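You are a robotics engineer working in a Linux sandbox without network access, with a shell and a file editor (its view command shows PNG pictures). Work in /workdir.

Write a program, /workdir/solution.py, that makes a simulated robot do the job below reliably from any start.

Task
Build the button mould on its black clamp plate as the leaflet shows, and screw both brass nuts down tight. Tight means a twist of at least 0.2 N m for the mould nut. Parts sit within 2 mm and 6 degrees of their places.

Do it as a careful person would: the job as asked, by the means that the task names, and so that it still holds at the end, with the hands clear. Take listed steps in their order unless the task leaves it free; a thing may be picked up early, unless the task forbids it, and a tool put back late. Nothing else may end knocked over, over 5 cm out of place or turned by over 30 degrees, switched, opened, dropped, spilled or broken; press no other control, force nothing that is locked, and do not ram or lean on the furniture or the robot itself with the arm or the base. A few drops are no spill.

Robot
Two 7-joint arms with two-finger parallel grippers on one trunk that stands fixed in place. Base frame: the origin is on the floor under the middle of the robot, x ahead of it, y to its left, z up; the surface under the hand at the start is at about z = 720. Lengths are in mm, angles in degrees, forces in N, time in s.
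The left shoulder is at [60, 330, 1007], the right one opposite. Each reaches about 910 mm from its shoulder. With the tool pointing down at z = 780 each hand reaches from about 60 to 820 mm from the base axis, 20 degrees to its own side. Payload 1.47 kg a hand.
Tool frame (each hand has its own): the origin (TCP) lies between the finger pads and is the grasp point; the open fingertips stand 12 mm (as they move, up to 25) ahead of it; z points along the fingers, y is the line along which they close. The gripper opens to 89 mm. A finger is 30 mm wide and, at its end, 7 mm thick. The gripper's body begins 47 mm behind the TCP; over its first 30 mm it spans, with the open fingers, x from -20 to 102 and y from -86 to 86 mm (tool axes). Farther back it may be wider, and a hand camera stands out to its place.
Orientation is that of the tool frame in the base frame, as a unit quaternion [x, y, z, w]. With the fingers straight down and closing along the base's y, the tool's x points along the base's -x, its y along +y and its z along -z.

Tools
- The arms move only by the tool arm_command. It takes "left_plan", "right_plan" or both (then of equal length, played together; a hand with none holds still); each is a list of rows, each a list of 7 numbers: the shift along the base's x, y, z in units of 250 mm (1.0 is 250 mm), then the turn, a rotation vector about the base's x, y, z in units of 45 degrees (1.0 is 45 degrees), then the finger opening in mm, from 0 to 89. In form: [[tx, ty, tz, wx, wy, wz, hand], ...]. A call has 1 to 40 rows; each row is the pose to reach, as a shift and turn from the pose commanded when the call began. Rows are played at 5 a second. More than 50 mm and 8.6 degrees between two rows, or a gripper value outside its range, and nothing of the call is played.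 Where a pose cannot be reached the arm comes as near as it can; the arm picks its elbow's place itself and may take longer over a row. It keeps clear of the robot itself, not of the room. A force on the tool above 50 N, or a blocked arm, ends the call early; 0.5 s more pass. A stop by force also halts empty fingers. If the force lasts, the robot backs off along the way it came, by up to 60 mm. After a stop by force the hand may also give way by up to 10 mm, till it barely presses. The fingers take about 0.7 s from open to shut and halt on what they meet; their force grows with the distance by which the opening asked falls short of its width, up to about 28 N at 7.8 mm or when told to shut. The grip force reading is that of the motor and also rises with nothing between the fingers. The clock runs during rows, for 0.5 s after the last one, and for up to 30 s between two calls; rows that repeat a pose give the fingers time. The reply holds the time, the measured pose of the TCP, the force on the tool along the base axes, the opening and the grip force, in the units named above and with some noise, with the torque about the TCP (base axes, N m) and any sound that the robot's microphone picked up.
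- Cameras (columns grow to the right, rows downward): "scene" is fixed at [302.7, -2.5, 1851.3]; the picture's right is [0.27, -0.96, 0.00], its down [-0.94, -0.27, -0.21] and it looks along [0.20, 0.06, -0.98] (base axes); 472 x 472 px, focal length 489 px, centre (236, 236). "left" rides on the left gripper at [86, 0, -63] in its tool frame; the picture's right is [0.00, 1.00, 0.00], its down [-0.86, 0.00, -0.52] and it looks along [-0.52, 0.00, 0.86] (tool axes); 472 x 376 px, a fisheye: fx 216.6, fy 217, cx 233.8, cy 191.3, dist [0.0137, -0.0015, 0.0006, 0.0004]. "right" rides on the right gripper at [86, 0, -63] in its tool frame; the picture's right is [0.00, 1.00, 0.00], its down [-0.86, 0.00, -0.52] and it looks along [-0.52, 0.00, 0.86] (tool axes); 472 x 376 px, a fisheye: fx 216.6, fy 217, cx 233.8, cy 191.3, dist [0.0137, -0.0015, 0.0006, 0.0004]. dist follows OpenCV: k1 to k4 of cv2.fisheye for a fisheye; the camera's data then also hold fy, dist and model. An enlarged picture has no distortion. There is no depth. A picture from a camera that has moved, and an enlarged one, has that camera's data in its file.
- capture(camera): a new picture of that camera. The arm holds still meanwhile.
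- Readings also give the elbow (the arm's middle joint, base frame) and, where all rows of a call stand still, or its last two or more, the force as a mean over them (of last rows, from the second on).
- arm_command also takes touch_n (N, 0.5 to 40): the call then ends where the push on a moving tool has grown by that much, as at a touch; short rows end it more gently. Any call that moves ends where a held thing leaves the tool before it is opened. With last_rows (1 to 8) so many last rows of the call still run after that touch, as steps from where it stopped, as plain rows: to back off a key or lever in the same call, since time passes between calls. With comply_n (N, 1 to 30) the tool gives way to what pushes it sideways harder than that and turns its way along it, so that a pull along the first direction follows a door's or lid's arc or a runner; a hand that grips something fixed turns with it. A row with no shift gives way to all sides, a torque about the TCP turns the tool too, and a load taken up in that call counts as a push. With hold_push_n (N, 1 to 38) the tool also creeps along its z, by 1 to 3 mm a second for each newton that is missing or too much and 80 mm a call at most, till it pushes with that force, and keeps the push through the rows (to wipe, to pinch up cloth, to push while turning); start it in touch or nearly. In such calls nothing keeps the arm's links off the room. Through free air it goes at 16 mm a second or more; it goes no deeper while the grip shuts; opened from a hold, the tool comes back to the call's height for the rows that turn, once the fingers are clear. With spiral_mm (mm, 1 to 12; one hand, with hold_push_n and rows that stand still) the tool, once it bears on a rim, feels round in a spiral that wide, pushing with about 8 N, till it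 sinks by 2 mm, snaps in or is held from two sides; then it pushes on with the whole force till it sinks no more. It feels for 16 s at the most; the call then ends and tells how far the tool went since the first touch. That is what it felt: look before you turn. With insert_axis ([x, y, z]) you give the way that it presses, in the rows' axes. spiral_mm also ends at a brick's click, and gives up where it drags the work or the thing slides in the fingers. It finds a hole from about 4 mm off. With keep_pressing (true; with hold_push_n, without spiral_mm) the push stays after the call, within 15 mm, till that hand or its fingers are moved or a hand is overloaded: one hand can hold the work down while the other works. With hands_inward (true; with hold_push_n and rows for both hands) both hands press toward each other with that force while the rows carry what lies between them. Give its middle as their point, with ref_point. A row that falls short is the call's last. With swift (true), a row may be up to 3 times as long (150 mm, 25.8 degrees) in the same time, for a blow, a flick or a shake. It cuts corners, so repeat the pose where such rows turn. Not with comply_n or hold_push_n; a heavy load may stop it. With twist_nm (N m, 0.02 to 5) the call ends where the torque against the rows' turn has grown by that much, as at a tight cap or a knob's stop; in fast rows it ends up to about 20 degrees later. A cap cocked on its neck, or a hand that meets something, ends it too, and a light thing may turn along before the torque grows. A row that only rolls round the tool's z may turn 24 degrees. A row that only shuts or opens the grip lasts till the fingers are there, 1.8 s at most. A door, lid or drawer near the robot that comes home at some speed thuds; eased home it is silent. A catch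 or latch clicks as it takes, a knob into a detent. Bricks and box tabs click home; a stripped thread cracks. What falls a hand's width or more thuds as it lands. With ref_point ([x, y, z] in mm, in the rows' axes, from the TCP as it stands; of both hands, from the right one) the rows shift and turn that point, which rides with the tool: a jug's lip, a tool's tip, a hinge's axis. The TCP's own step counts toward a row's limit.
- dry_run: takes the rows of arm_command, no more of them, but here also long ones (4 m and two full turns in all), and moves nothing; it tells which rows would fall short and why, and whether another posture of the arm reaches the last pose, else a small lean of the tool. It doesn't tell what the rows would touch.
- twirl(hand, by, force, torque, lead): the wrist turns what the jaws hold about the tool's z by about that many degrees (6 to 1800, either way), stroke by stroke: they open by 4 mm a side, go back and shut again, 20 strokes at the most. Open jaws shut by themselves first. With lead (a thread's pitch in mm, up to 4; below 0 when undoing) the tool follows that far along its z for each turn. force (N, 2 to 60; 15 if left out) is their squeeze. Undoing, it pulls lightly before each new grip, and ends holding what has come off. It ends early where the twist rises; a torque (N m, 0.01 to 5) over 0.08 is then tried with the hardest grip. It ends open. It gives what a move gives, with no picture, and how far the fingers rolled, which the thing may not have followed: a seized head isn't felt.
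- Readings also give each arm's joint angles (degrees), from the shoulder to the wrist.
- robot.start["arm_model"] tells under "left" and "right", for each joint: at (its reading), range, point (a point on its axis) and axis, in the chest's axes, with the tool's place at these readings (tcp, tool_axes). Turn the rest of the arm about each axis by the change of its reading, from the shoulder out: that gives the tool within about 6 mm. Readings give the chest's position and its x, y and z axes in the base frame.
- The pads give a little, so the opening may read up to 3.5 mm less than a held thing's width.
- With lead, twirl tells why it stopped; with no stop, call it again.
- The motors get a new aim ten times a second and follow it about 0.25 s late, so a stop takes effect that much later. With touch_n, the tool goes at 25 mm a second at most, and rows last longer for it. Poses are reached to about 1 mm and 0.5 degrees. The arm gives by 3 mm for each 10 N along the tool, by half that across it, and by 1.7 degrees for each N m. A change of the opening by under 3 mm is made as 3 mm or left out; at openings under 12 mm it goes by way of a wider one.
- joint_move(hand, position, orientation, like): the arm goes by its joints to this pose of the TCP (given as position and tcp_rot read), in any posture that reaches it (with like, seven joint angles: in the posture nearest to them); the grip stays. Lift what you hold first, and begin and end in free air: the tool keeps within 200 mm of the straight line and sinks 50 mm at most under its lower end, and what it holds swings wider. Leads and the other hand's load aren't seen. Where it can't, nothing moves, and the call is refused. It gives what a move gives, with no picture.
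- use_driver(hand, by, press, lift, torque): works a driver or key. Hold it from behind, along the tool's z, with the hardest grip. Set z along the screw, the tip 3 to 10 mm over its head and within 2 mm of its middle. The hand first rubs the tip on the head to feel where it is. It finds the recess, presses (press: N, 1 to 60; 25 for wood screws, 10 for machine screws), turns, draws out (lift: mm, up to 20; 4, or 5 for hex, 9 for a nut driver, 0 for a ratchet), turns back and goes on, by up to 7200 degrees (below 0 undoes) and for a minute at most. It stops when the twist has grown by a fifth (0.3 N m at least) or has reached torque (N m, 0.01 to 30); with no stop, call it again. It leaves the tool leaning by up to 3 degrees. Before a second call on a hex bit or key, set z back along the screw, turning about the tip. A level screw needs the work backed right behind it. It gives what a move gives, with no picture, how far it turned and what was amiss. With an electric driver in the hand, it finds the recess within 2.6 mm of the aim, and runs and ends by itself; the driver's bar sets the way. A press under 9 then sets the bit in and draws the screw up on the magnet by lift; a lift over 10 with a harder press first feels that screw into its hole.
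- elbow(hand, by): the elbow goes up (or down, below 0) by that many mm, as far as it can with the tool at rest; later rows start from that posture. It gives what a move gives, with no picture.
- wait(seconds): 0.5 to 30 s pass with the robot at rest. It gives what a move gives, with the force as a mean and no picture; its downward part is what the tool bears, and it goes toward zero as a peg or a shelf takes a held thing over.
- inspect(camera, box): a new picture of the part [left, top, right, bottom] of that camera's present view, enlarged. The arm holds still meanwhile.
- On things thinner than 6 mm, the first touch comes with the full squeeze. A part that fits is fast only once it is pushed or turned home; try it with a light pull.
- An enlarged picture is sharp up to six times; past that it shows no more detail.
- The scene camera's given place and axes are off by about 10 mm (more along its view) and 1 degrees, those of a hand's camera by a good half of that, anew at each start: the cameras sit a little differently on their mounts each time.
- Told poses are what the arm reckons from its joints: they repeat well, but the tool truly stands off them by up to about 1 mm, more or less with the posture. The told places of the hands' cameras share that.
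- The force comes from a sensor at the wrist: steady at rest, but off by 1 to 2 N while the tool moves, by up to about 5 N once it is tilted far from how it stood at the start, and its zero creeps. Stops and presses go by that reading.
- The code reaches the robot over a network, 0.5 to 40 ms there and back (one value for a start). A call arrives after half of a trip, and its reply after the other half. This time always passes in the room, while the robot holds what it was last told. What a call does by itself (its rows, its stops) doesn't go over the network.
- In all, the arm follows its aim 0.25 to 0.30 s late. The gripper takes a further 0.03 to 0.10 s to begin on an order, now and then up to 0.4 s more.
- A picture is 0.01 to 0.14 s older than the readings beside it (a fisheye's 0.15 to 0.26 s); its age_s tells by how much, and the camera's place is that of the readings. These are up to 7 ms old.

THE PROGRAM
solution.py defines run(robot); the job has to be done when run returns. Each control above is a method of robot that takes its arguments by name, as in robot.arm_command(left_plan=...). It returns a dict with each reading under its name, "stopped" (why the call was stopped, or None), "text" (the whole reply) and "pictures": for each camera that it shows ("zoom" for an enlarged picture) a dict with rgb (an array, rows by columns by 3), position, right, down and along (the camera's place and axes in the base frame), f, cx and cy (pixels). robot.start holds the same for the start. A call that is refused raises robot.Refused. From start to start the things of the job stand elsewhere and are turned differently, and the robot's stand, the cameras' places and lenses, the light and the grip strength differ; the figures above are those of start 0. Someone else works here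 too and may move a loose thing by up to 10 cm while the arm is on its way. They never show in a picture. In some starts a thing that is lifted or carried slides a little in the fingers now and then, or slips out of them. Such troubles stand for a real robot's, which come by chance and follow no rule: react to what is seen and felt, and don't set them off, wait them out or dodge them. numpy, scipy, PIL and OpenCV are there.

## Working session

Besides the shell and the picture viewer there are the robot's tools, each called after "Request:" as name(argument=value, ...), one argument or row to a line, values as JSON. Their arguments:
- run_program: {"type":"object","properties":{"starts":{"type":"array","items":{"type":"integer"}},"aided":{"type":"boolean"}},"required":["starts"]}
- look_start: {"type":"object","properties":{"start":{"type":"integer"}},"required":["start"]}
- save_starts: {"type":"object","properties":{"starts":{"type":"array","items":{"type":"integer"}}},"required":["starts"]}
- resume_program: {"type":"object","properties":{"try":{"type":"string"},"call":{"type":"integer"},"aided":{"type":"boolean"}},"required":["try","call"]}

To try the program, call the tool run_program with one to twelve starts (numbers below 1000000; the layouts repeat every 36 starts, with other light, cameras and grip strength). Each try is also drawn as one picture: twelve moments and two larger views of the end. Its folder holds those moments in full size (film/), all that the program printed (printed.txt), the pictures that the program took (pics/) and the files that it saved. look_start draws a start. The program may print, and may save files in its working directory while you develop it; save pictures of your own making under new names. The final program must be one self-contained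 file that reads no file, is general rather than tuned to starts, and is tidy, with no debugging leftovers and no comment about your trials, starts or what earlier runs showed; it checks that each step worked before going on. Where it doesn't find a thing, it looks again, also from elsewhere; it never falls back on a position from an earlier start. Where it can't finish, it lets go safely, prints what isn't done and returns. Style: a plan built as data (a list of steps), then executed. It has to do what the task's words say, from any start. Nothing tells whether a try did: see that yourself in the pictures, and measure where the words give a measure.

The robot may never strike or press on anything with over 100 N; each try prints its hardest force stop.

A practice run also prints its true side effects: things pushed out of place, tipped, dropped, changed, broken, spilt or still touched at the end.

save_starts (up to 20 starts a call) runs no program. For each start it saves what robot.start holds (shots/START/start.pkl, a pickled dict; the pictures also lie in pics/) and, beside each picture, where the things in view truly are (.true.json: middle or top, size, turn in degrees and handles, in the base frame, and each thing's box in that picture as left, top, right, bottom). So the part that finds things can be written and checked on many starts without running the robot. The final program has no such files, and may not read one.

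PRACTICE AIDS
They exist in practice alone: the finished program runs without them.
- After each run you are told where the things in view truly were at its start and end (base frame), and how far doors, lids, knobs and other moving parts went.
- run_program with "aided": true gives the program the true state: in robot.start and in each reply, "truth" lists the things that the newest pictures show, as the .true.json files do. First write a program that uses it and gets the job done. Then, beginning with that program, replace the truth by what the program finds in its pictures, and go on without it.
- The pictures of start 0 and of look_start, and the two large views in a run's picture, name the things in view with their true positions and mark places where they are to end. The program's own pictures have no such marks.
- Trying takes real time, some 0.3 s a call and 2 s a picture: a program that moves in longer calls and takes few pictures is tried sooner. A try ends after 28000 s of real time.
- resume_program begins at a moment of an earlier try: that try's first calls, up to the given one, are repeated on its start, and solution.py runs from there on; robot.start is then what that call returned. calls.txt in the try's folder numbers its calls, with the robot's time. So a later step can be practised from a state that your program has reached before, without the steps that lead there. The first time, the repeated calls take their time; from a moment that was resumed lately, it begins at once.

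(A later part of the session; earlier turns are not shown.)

Request:
run_program(
  starts=[5,7,9,10,11],
  aided=true,
)

```text
start 5: the program ran to its end; ended at 1487 s after 879 calls; force stops 0; side effects: none; picture: runs/027_start5/film.png
truly, at the start (base frame, mm): ejector plate middle [583.0, 272.0, 725.0], turned 175.0 degrees; retainer plate middle [329.0, 326.0, 725.0], turned 100.0 degrees; core plate middle [784.0, 361.0, 729.0], turned 165.0 degrees; cavity plate middle [588.0, -275.0, 731.0], turned -115.0 degrees; riser block middle [677.0, 97.0, 738.0], turned -2.0 degrees; ejector pin middle [735.0, 82.0, 754.0], turned -90.0 degrees; return spring middle [592.0, -141.0, 728.0], turned -117.0 degrees; core insert middle [431.0, -223.0, 730.0], turned -4.0 degrees; guide pillar middle [531.0, 2.0, 738.0], turned 106.0 degrees; riser block middle [561.0, 391.0, 738.0], turned 127.0 degrees; ejector pin middle [735.0, 34.0, 754.0], turned -90.0 degrees; return spring middle [464.0, 24.0, 728.0], turned 143.0 degrees; core insert middle [737.0, 159.0, 730.0], turned -80.0 degrees; guide pillar middle [667.0, -256.0, 738.0], turned 10.0 degrees; sprue bush middle [327.0, -95.0, 737.0], turned 121.0 degrees; locating ring middle [799.0, -252.0, 725.0], turned -74.0 degrees
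truly, at the end (base frame, mm): ejector plate middle [610.0, 0.0, 739.0], turned 90.0 degrees; retainer plate middle [610.0, 0.0, 749.0], turned -90.0 degrees; core plate middle [745.0, 283.0, 729.0], turned 153.0 degrees; cavity plate middle [588.0, -275.0, 731.0], turned -115.0 degrees; riser block middle [610.0, 64.0, 752.0], turned -90.0 degrees; ejector pin middle [610.0, 17.0, 770.0], turned 73.0 degrees; return spring middle [611.0, -38.0, 762.0], turned 83.0 degrees; core insert middle [431.0, -223.0, 730.0], turned -4.0 degrees; guide pillar middle [531.0, 2.0, 738.0], turned 106.0 degrees; riser block middle [611.0, -63.0, 752.0], turned -90.0 degrees; ejector pin middle [610.0, -17.0, 770.0], turned -81.0 degrees; return spring middle [611.0, 38.0, 762.0], turned -105.0 degrees; core insert middle [737.0, 159.0, 730.0], turned -80.0 degrees; guide pillar middle [667.0, -256.0, 738.0], turned 10.0 degrees; sprue bush middle [327.0, -95.0, 737.0], turned 121.0 degrees; locating ring middle [799.0, -252.0, 725.0], turned -74.0 degrees
Trouble with the ejector plate: the left hand did not get there (injected drop).
Trouble with the ejector pin: the left hand did not get there (injected drop).
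Trouble with the ejector pin: the left hand did not get there (injected drop).
Trouble with the retainer plate: the left hand did not get there (injected drop).
Trouble with the retainer plate: the left hand did not get there (out of reach).
Trouble with the return spring: the right hand did not get there (injected drop).
Trouble with the return spring: the right hand did not get there (injected drop).
Trouble with the riser block: the left hand did not get there (injected drop).
Trouble with the riser block: the left hand did not get there (injected drop).
Trouble with the core plate: the left hand did not get there (injected drop).
Trouble with the core plate: no core plate was found.
Trouble with the core plate: no core plate was found.
Trouble with the core plate: no core plate was found.
Trouble with the core plate: no core plate was found.
Giving up: the core plate could not be fitted.
Not done: the core plate at (0, 0, 50) on the clamp plate.
Not done: the core insert at (17, 0, 60) on the clamp plate.
Not done: the core insert at (-17, 0, 60) on the clamp plate.
Not done: the guide pillar at (49, 16, 54) on the clamp plate.
Not done: the guide pillar at (-49, -16, 54) on the clamp plate.
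Not done: the cavity plate at (0, 0, 68) on the clamp plate.
Not done: the sprue bush at (0, 0, 68) on the clamp plate.
Not done: the locating ring at (0, 0, 90) on the clamp plate.
Not done: the mould nut at (63, 0, 90) on the clamp plate.
Not done: the mould nut at (-63, 0, 90) on the clamp plate.

start 7: the program ran to its end; ended at 2501 s after 1256 calls; force stops 0; side effects: none; picture: runs/027_start7/film.png
truly, at the start (base frame, mm): ejector plate middle [625.0, 293.0, 725.0], turned 142.0 degrees; retainer plate middle [446.0, 361.0, 725.0], turned 102.0 degrees; core plate middle [515.0, 183.0, 729.0], turned -98.0 degrees; cavity plate middle [594.0, -214.0, 731.0], turned 100.0 degrees; riser block middle [356.0, 162.0, 738.0], turned -26.0 degrees; ejector pin middle [735.0, 82.0, 754.0], turned -90.0 degrees; return spring middle [747.0, 320.0, 728.0], turned 64.0 degrees; core insert middle [692.0, 53.0, 730.0], turned 55.0 degrees; guide pillar middle [687.0, -101.0, 738.0], turned -172.0 degrees; riser block middle [671.0, 166.0, 738.0], turned 93.0 degrees; ejector pin middle [735.0, 34.0, 754.0], turned -90.0 degrees; return spring middle [410.0, 253.0, 728.0], turned -62.0 degrees; core insert middle [702.0, -297.0, 730.0], turned 105.0 degrees; guide pillar middle [734.0, 142.0, 738.0], turned -101.0 degrees; sprue bush middle [612.0, 152.0, 737.0], turned -91.0 degrees; locating ring middle [374.0, -285.0, 725.0], turned -124.0 degrees
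truly, at the end (base frame, mm): ejector plate middle [610.0, 0.0, 739.0], turned 90.0 degrees; retainer plate middle [610.0, 0.0, 749.0], turned -90.0 degrees; core plate middle [610.0, 0.0, 779.0], turned -90.0 degrees; cavity plate middle [610.0, 0.0, 799.0], turned 90.0 degrees; riser block middle [610.0, 63.0, 752.0], turned -90.0 degrees; guide pillar middle [594.0, 49.0, 792.0], turned 65.0 degrees; riser block middle [610.0, -63.0, 752.0], turned -90.0 degrees; guide pillar middle [626.0, -49.0, 792.0], turned -10.0 degrees; sprue bush middle [611.0, 0.0, 805.0], turned -177.0 degrees; locating ring middle [611.0, 1.0, 815.0], turned -109.0 degrees; mould nut middle [610.0, -63.0, 816.0], turned 107.0 degrees; mould nut middle [610.0, 63.0, 816.0], turned 179.0 degrees
Trouble with the ejector plate: the left hand did not get there (injected drop).
Trouble with the ejector pin: the left hand did not get there (injected drop).
Trouble with the ejector pin: the right hand did not get there (injected drop).
Trouble with the retainer plate: the left hand did not get there (injected drop).
Trouble with the return spring: the right hand did not get there (injected drop).
Trouble with the return spring: the left hand did not get there (injected drop).
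Trouble with the riser block: the left hand did not get there (injected drop).
Trouble with the riser block: the left hand did not get there (injected drop).
Trouble with the core plate: the right hand did not get there (injected drop).
Trouble with the core insert: the right hand did not get there (injected drop).
Trouble with the core insert: no hand can get at the core insert.
Trouble with the core insert: the left hand did not get there (injected drop).
Trouble with the guide pillar: the right hand did not get there (injected drop).
Trouble with the guide pillar: the left hand did not get there (injected drop).
Trouble with the cavity plate: the right hand did not get there (injected drop).
Trouble with the sprue bush: the left hand did not get there (injected drop).
Trouble with the locating ring: the right hand did not get there (injected drop).
Trouble with the mould nut: the left hand did not get there (injected drop).
Trouble with the mould nut: the right hand did not get there (injected drop).
The mould is built and both nuts are tight.

start 9: the program ran to its end; ended at 2215 s after 1127 calls; force stops 0; side effects: none; picture: runs/027_start9/film.png
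truly, at the start (base frame, mm): ejector plate middle [752.0, 382.0, 725.0], turned 166.0 degrees; retainer plate middle [433.0, 271.0, 725.0], turned -162.0 degrees; core plate middle [585.0, 348.0, 729.0], turned -47.0 degrees; cavity plate middle [595.0, -347.0, 731.0], turned 127.0 degrees; riser block middle [419.0, 169.0, 738.0], turned 174.0 degrees; ejector pin middle [735.0, 132.0, 754.0], turned -90.0 degrees; return spring middle [556.0, 247.0, 728.0], turned 178.0 degrees; core insert middle [715.0, 208.0, 730.0], turned -54.0 degrees; guide pillar middle [663.0, -200.0, 738.0], turned 110.0 degrees; riser block middle [648.0, 490.0, 738.0], turned -119.0 degrees; ejector pin middle [735.0, 84.0, 754.0], turned -90.0 degrees; return spring middle [595.0, 224.0, 728.0], turned 31.0 degrees; core insert middle [504.0, 171.0, 730.0], turned -93.0 degrees; guide pillar middle [700.0, -204.0, 738.0], turned 59.0 degrees; sprue bush middle [552.0, 187.0, 737.0], turned -35.0 degrees; locating ring middle [467.0, -113.0, 725.0], turned 153.0 degrees
truly, at the end (base frame, mm): ejector plate middle [610.0, 50.0, 739.0], turned 90.0 degrees; retainer plate middle [610.0, 50.0, 749.0], turned 90.0 degrees; core plate middle [610.0, 51.0, 779.0], turned -90.0 degrees; cavity plate middle [610.0, 50.0, 799.0], turned -90.0 degrees; riser block middle [610.0, 114.0, 752.0], turned -90.0 degrees; guide pillar middle [626.0, 2.0, 792.0], turned 75.0 degrees; riser block middle [610.0, -13.0, 752.0], turned -90.0 degrees; guide pillar middle [594.0, 100.0, 792.0], turned 59.0 degrees; sprue bush middle [610.0, 51.0, 805.0], turned -44.0 degrees; locating ring middle [611.0, 51.0, 815.0], turned 32.0 degrees; mould nut middle [610.0, 113.0, 816.0], turned -178.0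 degrees; mould nut middle [610.0, -13.0, 816.0], turned 63.0 degrees
Trouble with the ejector plate: the left hand did not get there (injected drop).
Trouble with the ejector pin: the left hand did not get there (injected drop).
Trouble with the ejector pin: the right hand did not get there (out of reach).
Trouble with the ejector pin: the left hand did not get there (injected drop).
Trouble with the retainer plate: the left hand did not get there (injected drop).
Trouble with the return spring: the left hand did not get there (injected drop).
Trouble with the return spring: the left hand did not get there (injected drop).
Trouble with the riser block: the right hand did not get there (injected drop).
Trouble with the riser block: the left hand did not get there (injected drop).
Trouble with the core plate: the left hand did not get there (injected drop).
Trouble with the core insert: the right hand did not get there (injected drop).
Trouble with the core insert: the left hand did not get there (injected drop).
Trouble with the guide pillar: the right hand did not get there (injected drop).
Trouble with the guide pillar: the right hand did not get there (injected drop).
Trouble with the cavity plate: the right hand did not get there (injected drop).
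Trouble with the sprue bush: the left hand did not get there (injected drop).
Trouble with the locating ring: the left hand did not get there (injected drop).
Trouble with the mould nut: the right hand did not get there (injected drop).
Trouble with the mould nut: the right hand did not get there (injected drop).
The mould is built and both nuts are tight.

start 10: the program ran to its end; ended at 1040 s after 637 calls; force stops 0; side effects: none; picture: runs/027_start10/film.png
truly, at the start (base frame, mm): ejector plate middle [494.0, -26.0, 725.0], turned 105.0 degrees; retainer plate middle [439.0, 439.0, 725.0], turned 12.0 degrees; core plate middle [515.0, 224.0, 729.0], turned 87.0 degrees; cavity plate middle [566.0, -264.0, 731.0], turned 6.0 degrees; riser block middle [676.0, 195.0, 738.0], turned 164.0 degrees; ejector pin middle [735.0, 132.0, 754.0], turned -90.0 degrees; return spring middle [719.0, 251.0, 728.0], turned 175.0 degrees; core insert middle [442.0, 200.0, 730.0], turned 144.0 degrees; guide pillar middle [611.0, -153.0, 738.0], turned -113.0 degrees; riser block middle [629.0, 418.0, 738.0], turned 116.0 degrees; ejector pin middle [735.0, 84.0, 754.0], turned -90.0 degrees; return spring middle [770.0, 226.0, 728.0], turned -118.0 degrees; core insert middle [413.0, 70.0, 730.0], turned -158.0 degrees; guide pillar middle [609.0, 281.0, 738.0], turned 50.0 degrees; sprue bush middle [687.0, -197.0, 737.0], turned 111.0 degrees; locating ring middle [599.0, -86.0, 725.0], turned -105.0 degrees
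truly, at the end (base frame, mm): ejector plate middle [610.0, 50.0, 739.0], turned 90.0 degrees; retainer plate middle [610.0, 50.0, 749.0], turned -90.0 degrees; core plate middle [401.0, -30.0, 729.0], turned 150.0 degrees; cavity plate middle [566.0, -264.0, 731.0], turned 6.0 degrees; riser block middle [676.0, 195.0, 738.0], turned 164.0 degrees; ejector pin middle [610.0, 67.0, 770.0], turned 122.0 degrees; return spring middle [610.0, 88.0, 762.0], turned -15.0 degrees; core insert middle [442.0, 200.0, 730.0], turned 144.0 degrees; guide pillar middle [611.0, -153.0, 738.0], turned -113.0 degrees; riser block middle [629.0, 418.0, 738.0], turned 116.0 degrees; ejector pin middle [610.0, 33.0, 770.0], turned -168.0 degrees; return spring middle [594.0, 61.0, 761.0], turned 134.0 degrees; core insert middle [413.0, 70.0, 730.0], turned -158.0 degrees; guide pillar middle [609.0, 281.0, 738.0], turned 50.0 degrees; sprue bush middle [687.0, -197.0, 737.0], turned 111.0 degrees; locating ring middle [599.0, -86.0, 725.0], turned -105.0 degrees
Trouble with the ejector plate: the left hand did not get there (injected drop).
Trouble with the ejector pin: the left hand did not get there (injected drop).
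Trouble with the ejector pin: the left hand did not get there (injected drop).
Trouble with the retainer plate: the retainer plate has moved.
Trouble with the retainer plate: the left hand did not get there (injected drop).
Trouble with the return spring: the left hand did not get there (injected drop).
Trouble with the return spring: the left hand did not get there (injected drop).
Trouble with the return spring: no hand can get at the return spring.
Trouble with the return spring: no hand can get at the return spring.
Trouble with the return spring: no hand can get at the return spring.
Trouble with the return spring: no hand can get at the return spring.
Giving up: the return spring could not be fitted.
Not done: the return spring at (-38, 0, 34) on the clamp plate.
Not done: the riser block at (63, 0, 14) on the clamp plate.
Not done: the riser block at (-63, 0, 14) on the clamp plate.
Not done: the core plate at (0, 0, 50) on the clamp plate.
Not done: the core insert at (17, 0, 60) on the clamp plate.
Not done: the core insert at (-17, 0, 60) on the clamp plate.
Not done: the guide pillar at (49, 16, 54) on the clamp plate.
Not done: the guide pillar at (-49, -16, 54) on the clamp plate.
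Not done: the cavity plate at (0, 0, 68) on the clamp plate.
Not done: the sprue bush at (0, 0, 68) on the clamp plate.
Not done: the locating ring at (0, 0, 90) on the clamp plate.
Not done: the mould nut at (63, 0, 90) on the clamp plate.
Not done: the mould nut at (-63, 0, 90) on the clamp plate.

start 11: the program ran to its end; ended at 757 s after 404 calls; force stops 0; side effects: none; picture: runs/027_start11/film.png
truly, at the start (base frame, mm): ejector plate middle [412.0, -11.0, 725.0], turned 137.0 degrees; retainer plate middle [412.0, 155.0, 725.0], turned 175.0 degrees; core plate middle [698.0, 278.0, 729.0], turned 68.0 degrees; cavity plate middle [410.0, -269.0, 731.0], turned -100.0 degrees; riser block middle [685.0, 104.0, 738.0], turned -31.0 degrees; ejector pin middle [735.0, -18.0, 754.0], turned -90.0 degrees; return spring middle [502.0, 91.0, 728.0], turned 167.0 degrees; core insert middle [566.0, -346.0, 730.0], turned 78.0 degrees; guide pillar middle [523.0, -424.0, 738.0], turned 19.0 degrees; riser block middle [487.0, 269.0, 738.0], turned -23.0 degrees; ejector pin middle [735.0, -66.0, 754.0], turned -90.0 degrees; return spring middle [512.0, -174.0, 728.0], turned -63.0 degrees; core insert middle [508.0, -297.0, 730.0], turned -29.0 degrees; guide pillar middle [702.0, -364.0, 738.0], turned -38.0 degrees; sprue bush middle [655.0, -267.0, 737.0], turned 114.0 degrees; locating ring middle [791.0, -326.0, 725.0], turned -164.0 degrees
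truly, at the end (base frame, mm): ejector plate middle [610.0, -99.0, 739.0], turned 90.0 degrees; retainer plate middle [540.0, -114.0, 734.0], turned -111.0 degrees; core plate middle [698.0, 278.0, 729.0], turned 68.0 degrees; cavity plate middle [410.0, -269.0, 731.0], turned -100.0 degrees; riser block middle [685.0, 104.0, 738.0], turned -31.0 degrees; ejector pin middle [660.0, -117.0, 736.0], turned 22.0 degrees; return spring middle [502.0, 91.0, 728.0], turned 167.0 degrees; core insert middle [566.0, -346.0, 730.0], turned 78.0 degrees; guide pillar middle [523.0, -424.0, 738.0], turned 19.0 degrees; riser block middle [487.0, 269.0, 738.0], turned -23.0 degrees; ejector pin middle [622.0, -60.0, 747.0], turned -24.0 degrees; return spring middle [512.0, -174.0, 728.0], turned -63.0 degrees; core insert middle [508.0, -297.0, 730.0], turned -29.0 degrees; guide pillar middle [702.0, -364.0, 738.0], turned -38.0 degrees; sprue bush middle [655.0, -267.0, 737.0], turned 114.0 degrees; locating ring middle [791.0, -326.0, 725.0], turned -164.0 degrees
Trouble with the ejector plate: the left hand did not get there (injected drop).
Trouble with the ejector pin: the right hand did not get there (injected drop).
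Trouble with the ejector pin: the right hand did not get there (injected drop).
Trouble with the ejector pin: the right hand did not get there (out of reach).
Trouble with the retainer plate: the right hand did not get there (injected drop).
Trouble with the retainer plate: something is in the way of the fingers at the retainer plate.
Trouble with the retainer plate: something is in the way of the fingers at the retainer plate.
Trouble with the retainer plate: something is in the way of the fingers at the retainer plate.
Trouble with the retainer plate: something is in the way of the fingers at the retainer plate.
Giving up: the retainer plate could not be fitted.
Not done: the retainer plate at (0, 0, 24) on the clamp plate.
Not done: the return spring at (38, 0, 34) on the clamp plate.
Not done: the return spring at (-38, 0, 34) on the clamp plate.
Not done: the riser block at (63, 0, 14) on the clamp plate.
Not done: the riser block at (-63, 0, 14) on the clamp plate.
Not done: the core plate at (0, 0, 50) on the clamp plate.
Not done: the core insert at (17, 0, 60) on the clamp plate.
Not done: the core insert at (-17, 0, 60) on the clamp plate.
Not done: the guide pillar at (49, 16, 54) on the clamp plate.
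Not done: the guide pillar at (-49, -16, 54) on the clamp plate.
Not done: the cavity plate at (0, 0, 68) on the clamp plate.
Not done: the sprue bush at (0, 0, 68) on the clamp plate.
Not done: the locating ring at (0, 0, 90) on the clamp plate.
Not done: the mould nut at (63, 0, 90) on the clamp plate.
Not done: the mould nut at (-63, 0, 90) on the clamp plate.
```

```bash
cd /workdir; python dev/drops.py runs/027_*
```

```text
== runs/027_start10
#0@73 DROP[550,45,870] | (plate,548,36,734,99)
#1@123 DROP[538,67,911] | (Fpin,532,110,720,105) | LIFT
#2@201 DROP[591,66,911] | (Fpin,513,93,720,156) | SHIFT | LIFT
#3@309 T:has moved | (retainerplate,353,478,720,9) | DROP[491,284,868] | (retainerplate,483,295,735,128)
#4@370 DROP[655,205,872] | (Fspring,556,192,720,52) | SHIFT | LIFT
#5@461 DROP[609,83,875] | (Fspring,593,60,754,44) | T:no hand can get at  | (Fspring,593,60,754,44) | T:no hand can get at  | (Fspring,593,60,754,44) | T:no hand can get at  | (Fspring,593,60,754,44) | T:no hand can get at  | GIVING
== runs/027_start11
#0@76 DROP[610,-44,869] | (plate,422,-27,720,74)
#1@127 DROP[548,-119,911] | (Fpin,527,-21,720,-167) | LIFT
#2@210 DROP[578,-116,913] | (Fpin,532,-67,720,155) | LIFT | T:the right hand  (out o | (Fpin,533,-66,720,155) | LIFT
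#3@326 DROP[594,-141,867] | (retainerplate,540,-114,729,69),(nut,501,-107,720,0) | T:something is in the wa+++ | GIVING
== runs/027_start5
#0@73 DROP[599,116,869] | (plate,609,137,728,112)
#1@123 DROP[571,18,911] | (Fpin,488,14,720,-168) | LIFT
#2@196 DROP[622,7,912] | (insert,737,160,720,0),(pin,652,15,734,0)
#3@255 DROP[328,326,832] | T:the left hand  (out of | (retainerplate,329,326,720,101),(insert,431,-223,720,0)
#4@362 DROP[463,26,872] | (Fspring,475,22,720,160) | LIFT
#5@440 DROP[605,-128,872] | (spring,584,-109,720,0) | SHIFT
#6@506 DROP[672,98,890] | (riserblock,683,132,720,175)
#7@555 DROP[598,89,890] | (Friserblock,589,159,720,93),(insert,737,160,720,0) | LIFT | (riserblock,407,-6,720,137)
#8@644 DROP[722,266,873] | T:no core plate was foun+++ | GIVING
== runs/027_start7
#0@73 DROP[617,299,833] | (plate,629,296,720,142)
#1@118 DROP[731,83,808] | (pin,735,83,724,90)
#2@161 DROP[588,-7,913] | (pin,618,3,744,0)
#3@211 DROP[446,361,796] | (retainerplate,448,361,720,102)
#4@257 DROP[560,29,872] | (Fspring,541,59,720,-5) | LIFT
#5@334 DROP[654,137,872] | (spring,623,94,734,0)
#6@379 DROP[514,141,890] | (riserblock,501,141,738,122)
#7@428 DROP[671,174,785] | (riserblock,671,166,720,94)
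#8@477 DROP[512,170,801] | (plate,514,184,720,82)
#9@527 DROP[619,-145,878] | (Finsert,622,-184,725,141) | SHIFT | T:no hand can get at  | (Finsert,625,-145,720,-153) | LIFT
#10@671 DROP[656,59,877] | (insert,779,78,720,0)
#11@720 DROP[524,31,891] | (Fpillar,527,47,720,118) | LIFT
#12@797 DROP[633,-9,891] | (Fpillar,706,28,720,91) | SHIFT | LIFT
#13@897 DROP[486,76,870] | (cavityplate,482,83,727,39)
#14@948 DROP[539,41,891] | (Fspruebush,541,100,720,0) | LIFT | (Fspruebush,457,74,720,47) | LIFT
#15@1051 DROP[422,-215,871] | (ring,405,-241,720,0)
#16@1096 DROP[466,34,873] | (nut,439,4,720,0)
#17@1179 DROP[754,-267,834] | (nut,754,-266,720,0)
== runs/027_start9
#0@73 DROP[702,300,869] | (plate,726,318,720,148)
#1@118 DROP[538,67,911] | (Fpin,511,67,720,-177) | LIFT | T:the right hand  (out o | (Fpin,511,65,720,180) | LIFT
#2@231 DROP[590,65,911] | (Fpin,515,137,720,58) | SHIFT | LIFT
#3@330 DROP[433,271,796] | (retainerplate,433,270,720,17)
#4@376 DROP[595,223,765] | (spring,595,223,720,0)
#5@419 DROP[603,150,872] | (Fspring,604,195,720,91) | LIFT
#6@488 DROP[489,122,890] | (riserblock,495,143,720,30),(insert,506,172,720,0)
#7@543 DROP[646,486,891] | (riserblock,646,489,720,56)
#8@592 DROP[593,268,869] | (plate,585,303,720,124)
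#9@640 DROP[517,135,877] | (insert,514,165,720,0)
#10@696 DROP[715,208,842] | (insert,719,208,720,0)
#11@741 DROP[651,-203,784] | (pillar,661,-201,720,0)
#12@785 DROP[636,-163,891] | (Fpillar,624,-165,720,161) | LIFT
#13@855 DROP[600,-197,870] | (cavityplate,600,-207,720,7)
#14@899 DROP[609,50,892]
#15@917 DROP[542,89,880] | (ring,529,91,720,0)
#16@968 DROP[669,-231,873] | (nut,680,-254,720,0)
#17@1044 DROP[538,-55,884] | (nut,540,-51,720,0)
```

```bash
cd /workdir; ls; wc -l src/*.py dev/*.py; ls runs 2>/dev/null | tail -30
```

```text
dev
pics
runs
shots
solution.py
src
start0
    82 src/a_base.py
   149 src/b_shapes.py
   161 src/b_things.py
   171 src/c_arm.py
   251 src/d_vision.py
   264 src/e_bench.py
   167 src/f_planner.py
   390 src/g_skills.py
    11 dev/build.py
    40 dev/collect.py
    21 dev/drops.py
     6 dev/ed.py
   126 dev/hooks.py
    32 dev/kinds0.py
    20 dev/lib.py
    48 dev/lib0.py
    24 dev/m10.py
    14 dev/m11.py
    17 dev/m12.py
    12 dev/m13.py
    24 dev/m14.py
    28 dev/m5.py
    19 dev/m6.py
    15 dev/m7.py
     7 dev/m8.py
    26 dev/m9.py
    29 dev/meas0.py
    41 dev/meas1.py
    69 dev/meas2.py
    55 dev/meas3.py
    25 dev/meas4.py
    14 dev/mont.py
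     9 dev/q1.py
    10 dev/q2.py
    23 dev/q3.py
    20 dev/q4.py
    25 dev/q5.py
    24 dev/q6.py
    26 dev/q7.py
    44 dev/stock.py
    24 dev/t1.py
    23 dev/t2.py
    83 dev/vis0.py
    15 dev/x1.py
    46 dev/x2.py
  2730 total
020_start2
021_start2
021_start3
022_start2
022_start4
022_start5
022_start6
023_start2
023_start5
024_start10
024_start11
024_start6
024_start7
024_start8
024_start9
025_start0
025_start1
025_start12
025_start13
025_start14
025_start6
026_start1
026_start3
026_start4
026_start6
027_start10
027_start11
027_start5
027_start7
027_start9
```

```bash
cd /workdir; cat src/a_base.py src/b_shapes.py src/b_things.py
```

```text
"""Builds the button mould on its clamp plate and screws both nuts down.

Every thing has a wire model that is fitted to the hand cameras' pictures. The plan (PLAN) is a
list of steps; for each one the program picks a hand and a grip that are in reach and clear of
the neighbours, fetches the part, measures it in the fingers, and feels it home.
Lengths are in mm, angles in degrees, forces in N.
"""
import itertools
from dataclasses import dataclass, field

import cv2
import numpy as np
from scipy.optimize import least_squares
from scipy.spatial.transform import Rotation

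TABLE = 720.0
SIDES = ('left', 'right')


class Trouble(Exception):
    """A step went wrong in a way that a new attempt may mend."""


# ---------------------------------------------------------------------------------- geometry

inv = np.linalg.inv
norm = np.linalg.norm


def pose(place=(0, 0, 0), axes=None):
    frame = np.eye(4)
    frame[:3, 3] = place
    if axes is not None:
        frame[:3, :3] = axes
    return frame


def twist(step):
    """The pose for a shift (first three) and a rotation vector (last three)."""
    return pose(step[:3], Rotation.from_rotvec(step[3:], degrees=True).as_matrix())


def untwist(frame):
    return np.r_[frame[:3, 3], Rotation.from_matrix(frame[:3, :3]).as_rotvec(degrees=True)]


def blend(start, end, part):
    return start @ twist(part * untwist(inv(start) @ end))


def upright(x, y, z=TABLE, yaw=0.0):
    return twist([x, y, z, 0, 0, yaw])


def raised(frame, by):
    return pose((0, 0, by)) @ frame


def carry(frame, points):
    return np.asarray(points, float) @ frame[:3, :3].T + frame[:3, 3]


def heading(vector):
    return np.degrees(np.arctan2(vector[1], vector[0]))


def wrap(angle, period=360.0):
    return (angle + period / 2) % period - period / 2


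def gap(a, b):
    """Distance of two poses, seen from above."""
    return norm(a[:2, 3] - b[:2, 3])


def tool_axes(yaw, lean=0.0):
    """Fingers down, the camera on the side that yaw names; lean tips the fingers that way."""
    return Rotation.from_euler('ZY', [yaw, -lean], degrees=True).as_matrix() @ np.diag([1., -1, -1])


def lean_of(tool):
    return np.degrees(np.arcsin(tool[2, 0]))


# ------------------------------------------------------------------------------------ shapes

@dataclass
class Solid:
    """A box, or a drum round its z, given by its middle and its half sizes."""
    frame: np.ndarray
    half: np.ndarray
    drum: bool = False

    def moved(self, frame):
        return Solid(frame @ self.frame, self.half, self.drum)

    def hides(self, eye, points, margin):
        back = inv(self.frame)
        start, half = carry(back, points), self.half + margin
        way = carry(back, eye) - start
        way[np.abs(way) < 1e-9] = 1e-9
        ends = np.sort([(-half - start) / way, (half - start) / way], axis=0)
        if self.drum:
            length = (way[:, :2] ** 2).sum(1)
            middle = -(start * way)[:, :2].sum(1) / length
            chord = middle ** 2 - ((start[:, :2] ** 2).sum(1) - half[0] ** 2) / length
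            ends[:, :, 0] = ends[:, :, 1] = middle + np.sqrt(np.maximum(chord, 0)) * [[-1], [1]]
        return np.maximum(ends[0].max(1), 0) < np.minimum(ends[1].min(1), 1)

    def distance(self, points):
        local = np.abs(carry(inv(self.frame), points))
        if self.drum:
            local[:, 0], local[:, 1] = norm(local[:, :2], axis=1), 0
        out = local - self.half
        return norm(np.maximum(out, 0), axis=1) + np.minimum(out.max(1), 0)

    def skin(self):
        step = max(3.0, self.half.max() / 25)
        grid = np.stack(np.meshgrid(*(np.linspace(-1, 1, int(2 * h / step) + 2) for h in self.half)), -1)
        grid = grid[np.abs(grid).max(-1) > 0.999]
        if self.drum:
            flat = grid[:, :2]
            flat *= np.abs(flat).max(1, keepdims=True) / np.maximum(norm(flat, axis=1, keepdims=True), 1e-9)
        return carry(self.frame, grid * self.half)

    def sides(self, eye):
        """The two lines that bound a drum as this eye sees it."""
        seen, (radius, _, high) = carry(inv(self.frame), eye), self.half
        if norm(seen[:2]) < 1.5 * radius:
            return np.zeros((0, 2, 3))
        angles = np.arctan2(seen[1], seen[0]) + np.array([1, -1]) * np.arccos(radius / norm(seen[:2]))
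        return np.vstack([stroke(*carry(self.frame, [(x, y, -high), (x, y, high)]))
                          for x, y in radius * np.c_[np.cos(angles), np.sin(angles)]])


def stroke(start, end):
    """Points along a straight edge, each with the edge's direction."""
    way = np.subtract(end, start)
    count = int(np.clip(norm(way) / 1.5, 2, 60))
    points = start + (np.arange(count)[:, None] + 0.5) / count * way
    return np.stack([points, np.tile(way / norm(way), (count, 1))], 1)


def between(low, high):
    return Solid(pose(np.add(low, high) / 2), np.abs(np.subtract(high, low)) / 2)


@dataclass
class Shape:
    """Edges to look for and solids that are in the way. The origin is under the middle."""
    edges: np.ndarray = field(default_factory=lambda: np.zeros((0, 2, 3)))
    solids: tuple = ()

    def __add__(self, other):
        return Shape(np.vstack([self.edges, other.edges]), self.solids + other.solids)

    def moved(self, frame):
        edges = self.edges @ frame[:3, :3].T
        edges[:, 0] += frame[:3, 3]
        return Shape(edges, tuple(solid.moved(frame) for solid in self.solids))

    def at(self, *places):
        return sum((self.moved(pose((*place, 0)[:3])) for place in places), Shape())

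    def paired(self, x, y=0):
        return self.at((x, y), (-x, -y))

    def hides(self, eye, points, margin):
        hidden = np.zeros(len(points), bool)
        for solid in self.solids:
            hidden |= solid.hides(eye, points, margin)
        return hidden

    def distance(self, points):
        return np.min([np.full(len(points), np.inf)] + [solid.distance(points) for solid in self.solids], axis=0)

    def skin(self):
        return np.vstack([solid.skin() for solid in self.solids])

    def visible(self, eye):
        edges = np.vstack([self.edges, *(solid.sides(eye) for solid in self.solids if solid.drum)])
        return edges[~self.hides(eye, edges[:, 0], -0.25)]


def circle(radius, z):
    angles = np.linspace(0, 2 * np.pi, max(20, int(4 * radius)), endpoint=False)
    out = np.c_[np.cos(angles), np.sin(angles), 0 * angles]
    return Shape(np.stack([radius * out + (0, 0, z), np.cross((0, 0, 1), out)], 1))


def polygon(corners):
    corners = np.array(corners, float)
    return Shape(np.vstack([stroke(a, b) for a, b in zip(corners, np.roll(corners, 1, 0))]))


def rectangle(length, width, z):
    return polygon([(a * length / 2, b * width / 2, z) for a, b in ((1, 1), (1, -1), (-1, -1), (-1, 1))])


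def block(length, width, height, bevel=0.0):
    solid = between((-length / 2, -width / 2, 0), (length / 2, width / 2, height))
    return rectangle(length - 2 * bevel, width - 2 * bevel, height) + Shape(solids=(solid,))


def plate(length, width, height):
    return block(length, width, height) + rectangle(length, width, 0)


def drum(radius, low, high, chamfer=0.0):
    solid = Solid(pose((0, 0, (low + high) / 2)), np.array([radius, radius, (high - low) / 2]), True)
    return Shape(solids=(solid,)) + circle(radius - chamfer, high)


def fingertip(opening):
    """How far the fingertips stand ahead of the TCP."""
    return np.sqrt(55 ** 2 - (opening / 2 - 9.035) ** 2) - 30.04


def hand(opening, closing_to=None):
    """The gripper with its camera, in the tool frame."""
    boxes = [((-20, -50, -62), (20, 50, -47)), ((-30, -54, -100), (30, 54, -62)),
             ((-38, -50, -220), (38, 50, -100)), ((-52, -18, -122), (-30, 18, -80)),
             ((30, -10, -130), (60, 10, -90)), ((55, -10, -105), (80, 10, -68))]
    tip = fingertip(closing_to or opening)
    for side in (1, -1):
        for wide, inner, outer, back, front in ((15, 0, 7, -38, 0), (10, 7, 14, -20, -4), (12, 7, 20, -38, -20),
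                                                (16, 0, 27, -58, -38), (8, 22, 44, -85, -48)):
            boxes.append(((-wide, side * (opening / 2 + inner), tip + back),
                          (wide, side * (opening / 2 + outer), tip + front)))
    boxes.append(((74, -13, -95), (112, 13, -55)))
    return Shape(solids=tuple(between(low, high) for low, high in boxes))


# ------------------------------------------------------------------------------------ things

@dataclass(eq=False)
class Kind:
    name: str
    shape: Shape
    face: Shape             # a line on a face that looks up
    colour: tuple           # of that face, against the table
    symmetry: float = 0     # the turn that leaves it as it was; 0 for a round thing
    width: float = 0        # between the fingers, along its y
    tips: float = 0         # height of the fingertips over its foot

    def __post_init__(self):
        self.part = self
        self.height, self.level = self.shape.skin()[:, 2].max(), self.face.edges[0, 0, 2]
        self.size = norm(self.shape.edges[:, 0, :2], axis=1).max()
        self.yaw_step = max(3.0, 100 / self.size)

    def yaws(self):
        return np.arange(0, max(self.symmetry, 1), self.yaw_step)

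    def alike(self, place):
        """The poses that look the same as this one."""
        return [place @ upright(0, 0, 0, yaw) for yaw in np.arange(0, 360, self.symmetry or 15)]


class Fallen(Kind):
    """A part whose top has tipped toward +x by `tip`; its outline is seen at the height `level`.
    It is taken with the fingertips `ahead` of its middle, and turned back by `lift`."""

    def __init__(self, part, tip, symmetry, level, width, ahead, lift):
        rest = twist([0, 0, 0, 0, tip, 0]) @ pose((0, 0, -part.height / 2))
        self.rest = raised(rest, -carry(rest, part.shape.skin())[:, 2].min())
        face = Shape(stroke(np.array([0, 0, 2]), (0, 0, part.height - 2))) if symmetry else part.face
        rims = [circle(solid.half[0] - inward, solid.frame[2, 3] + end * (solid.half[2] - back))
                for solid in part.shape.solids if solid.drum for end in (1, -1) for inward, back in ((0, .9), (.9, 0))]
        bores = part.shape.distance(part.shape.edges[:, 0] * (1.4, 1.4, 1)) < 0.1
        shape = sum(rims, Shape(part.shape.edges[bores | (not rims)], part.shape.solids)).moved(self.rest)
        super().__init__(f'fallen {part.name}', shape, face.moved(self.rest), part.colour, symmetry, width, 1)
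        self.part, self.level, self.ahead, self.lift = part, level, ahead, lift


GREY, BRASS, WOOD = (-.18, -.19), (-.04, .31), (-.09, -.03)
BOLT = polygon([(5.55 * np.sin(a), 5.55 * np.cos(a), 17.7) for a in np.arange(6) * np.pi / 3])
BOLT.solids = drum(4.8, 14, 17.7).solids
CLAMP = Kind('clamp plate', block(200, 96, 14, .5) + BOLT.paired(90, 37) + BOLT.paired(90, -37)
             + drum(4, 14, 104, 1).paired(63) + drum(3, 14, 60, 1.1).paired(38)
             + drum(3, 14, 23, 1.1).paired(63, 17) + drum(3, 14, 23, 1.1).paired(63, -17),
             rectangle(186, 84, 14), (-.15, -.16), 180)
RACK = Kind('pin rack', block(190, 40, 16) + circle(5.8, 16).paired(72) + circle(5.8, 16).paired(24),
            rectangle(180, 30, 16), WOOD, 180)
STAND = Kind('wooden block', block(40, 40, 25) + circle(4.5, 25), rectangle(30, 30, 25), WOOD, 90)
SLOPE = twist([0, 0, 1, 60, 0, 0])
LEAFLET = Kind('leaflet', block(420, 320, 2).moved(SLOPE @ pose((0, 160, -2))),
               Shape(stroke(np.array([-210, 2, 1]), (210, 2, 1))), (-.15, -.12), 360)

EJECTOR = Kind('ejector plate', plate(96, 50, 10) + circle(3.45, 10).paired(38) + circle(6.7, 10).paired(17),
               rectangle(88, 42, 10), (.62, -.07), 180, 50, 2.5)
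RETAINER = Kind('retainer plate', plate(96, 50, 10) + circle(3.3, 10).paired(38) + circle(3.3, 10).paired(17),
                rectangle(88, 42, 10), (-.63, .17), 180, 50, 2.5)
CORNER = Shape(stroke(np.zeros(3), (0, 0, 36)))
RISER = Kind('riser block', plate(26, 54, 36) + circle(4.45, 36) + circle(3.5, 36).paired(0, 17)
             + CORNER.paired(13, 27) + CORNER.paired(13, -27),
             rectangle(18, 46, 36), (-.55, -.56), 180, 54, 24)
CORE = Kind('core plate', plate(152, 54, 18) + circle(4.5, 18).paired(63) + circle(3.5, 18).paired(38)
            + circle(12.5, 18).paired(17) + circle(5.4, 18).paired(49, 16), rectangle(144, 46, 18), GREY, 180, 54, 5)
CAVITY = Kind('cavity plate', plate(152, 54, 22) + circle(4.4, 22).paired(63) + circle(5.3, 22).paired(49, 16)
              + circle(4.1, 22), rectangle(144, 46, 22), BRASS, 180, 54, 6)
PIN = Kind('ejector pin', drum(6, 0, 4) + drum(3, 4, 59.5, 1), circle(4.5, 4), GREY, 0, 6, 42)
RACKED_PIN = Kind('ejector pin', PIN.shape + circle(5.8, 12.8), PIN.face, GREY)
SPRING = Kind('return spring', drum(7, 0, 16) + circle(7, 0) + circle(3.6, 16), circle(5.3, 16), (-.04, .62), 0, 14, 5)
INSERT = Kind('core insert', drum(12, 0, 8) + circle(12, 0) + drum(9, 8, 20, 1) + circle(3.9, 20).at((0, 0, 0), (0, 0, -20)),
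              circle(6, 20), (.28, .26), 0, 18, 10.5)
PILLAR = Kind('guide pillar', drum(5, 0, 36, 1), circle(2, 36), GREY, 0, 10, 22)
SPRUE = Kind('sprue bush', drum(3.9, 0, 22) + drum(11, 22, 34, .8) + circle(11, 22) + circle(4.8, 34),
             circle(7.5, 34), GREY, 0, 22, 24.5)
RING = Kind('locating ring', drum(24, 0, 10, .7) + circle(24, 0) + circle(12.1, 10), circle(18, 10), GREY, 0, 48, 2.5)
NUT = Kind('mould nut', drum(12.7, 0, 13.5, .7) + circle(4.9, 13.5), circle(8.5, 13.5), (0, .62), 0, 26, 3)
FALLEN = [Fallen(PIN, 93.2, 360, 4.5, 6, -8, 93), Fallen(SPRING, 90, 180, 7, 14, -2, 75),
          Fallen(RISER, 90, 180, 26, 54, 0, 75), Fallen(PILLAR, 90, 180, 5, 10, -1, 90),
          Fallen(INSERT, 105, 360, 11, 24, -2, 80), Fallen(INSERT, 180, 0, 20, 24, -4, 75),
          Fallen(SPRUE, 90, 360, 11, 22, 1, 90), Fallen(SPRUE, 72, 360, 10, 22, 1, 72),
          Fallen(SPRUE, 180, 0, 12, 22, -8, 75), Fallen(NUT, 90, 180, 12.7, 26, 2, 65)]


@dataclass(eq=False)
class Thing:
    kind: Kind
    pose: np.ndarray

    @property
    def shape(self):
        return self.kind.shape.moved(self.pose)

    @property
    def top(self):
        return carry(self.pose, (0, 0, self.kind.height))

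    @property
    def astray(self):
        """Whether it has fallen over or lies on something else."""
        return self.kind is not self.kind.part or self.pose[2, 3] > TABLE + 6

    @property
    def middle(self):
        solids = self.shape.solids
        return np.average([solid.frame[:3, 3] for solid in solids], 0, [solid.half.prod() for solid in solids])

    def overlaps(self, shape, by=1.5):
        return shape.distance(np.vstack([self.shape.skin(), self.middle])).min() < -by

    def drop_onto(self, shape):
        """Tips the thing till it rests on the table and on the low parts of a shape."""
        points, middle = self.shape.skin(), self.middle
        floor = np.full(len(points), TABLE)
        for solid in shape.solids:
            top = solid.frame[2, 3] + solid.half[2]
            if top < self.pose[2, 3] + 25:
                over = solid.distance(points * (1, 1, 0) + (0, 0, solid.frame[2, 3])) < -1
                floor[over] = np.maximum(floor[over], top)
        slopes = np.mgrid[-20:21, -20:21].reshape(2, -1).T / 40
        rises = (floor - points[:, 2] - slopes @ (points - middle)[:, :2].T).max(1)
        best = (rises + 2 * norm(slopes, axis=1)).argmin()
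        tip = np.degrees(slopes[best, ::-1] * (1, -1))
        self.pose = raised(twist([*middle, *tip, 0]), rises[best]) @ pose(-middle) @ self.pose


def together(things):
    return sum((thing.shape for thing in things), Shape())


@dataclass(eq=False)
class Step:
    kind: Kind
    seat: tuple     # where its foot belongs, in the clamp plate's frame
    entry: float    # the height at which its foot first meets the mould


PLAN = [
    Step(EJECTOR, (0, 0, 14), 60),
    Step(PIN, (17, 0, 20), 24),
    Step(PIN, (-17, 0, 20), 24),
    Step(RETAINER, (0, 0, 24), 79.5),
    Step(SPRING, (38, 0, 34), 60),
    Step(SPRING, (-38, 0, 34), 60),
    Step(RISER, (63, 0, 14), 104),
    Step(RISER, (-63, 0, 14), 104),
    Step(CORE, (0, 0, 50), 104),
    Step(INSERT, (17, 0, 60), 79.5),
    Step(INSERT, (-17, 0, 60), 79.5),
    Step(PILLAR, (49, 16, 54), 68),
    Step(PILLAR, (-49, -16, 54), 68),
    Step(CAVITY, (0, 0, 68), 104),
    Step(SPRUE, (0, 0, 68), 90),
    Step(RING, (0, 0, 90), 102),
    Step(NUT, (63, 0, 90), 104),
    Step(NUT, (-63, 0, 90), 104),
]
PARTS = list(dict.fromkeys(step.kind for step in PLAN))
```

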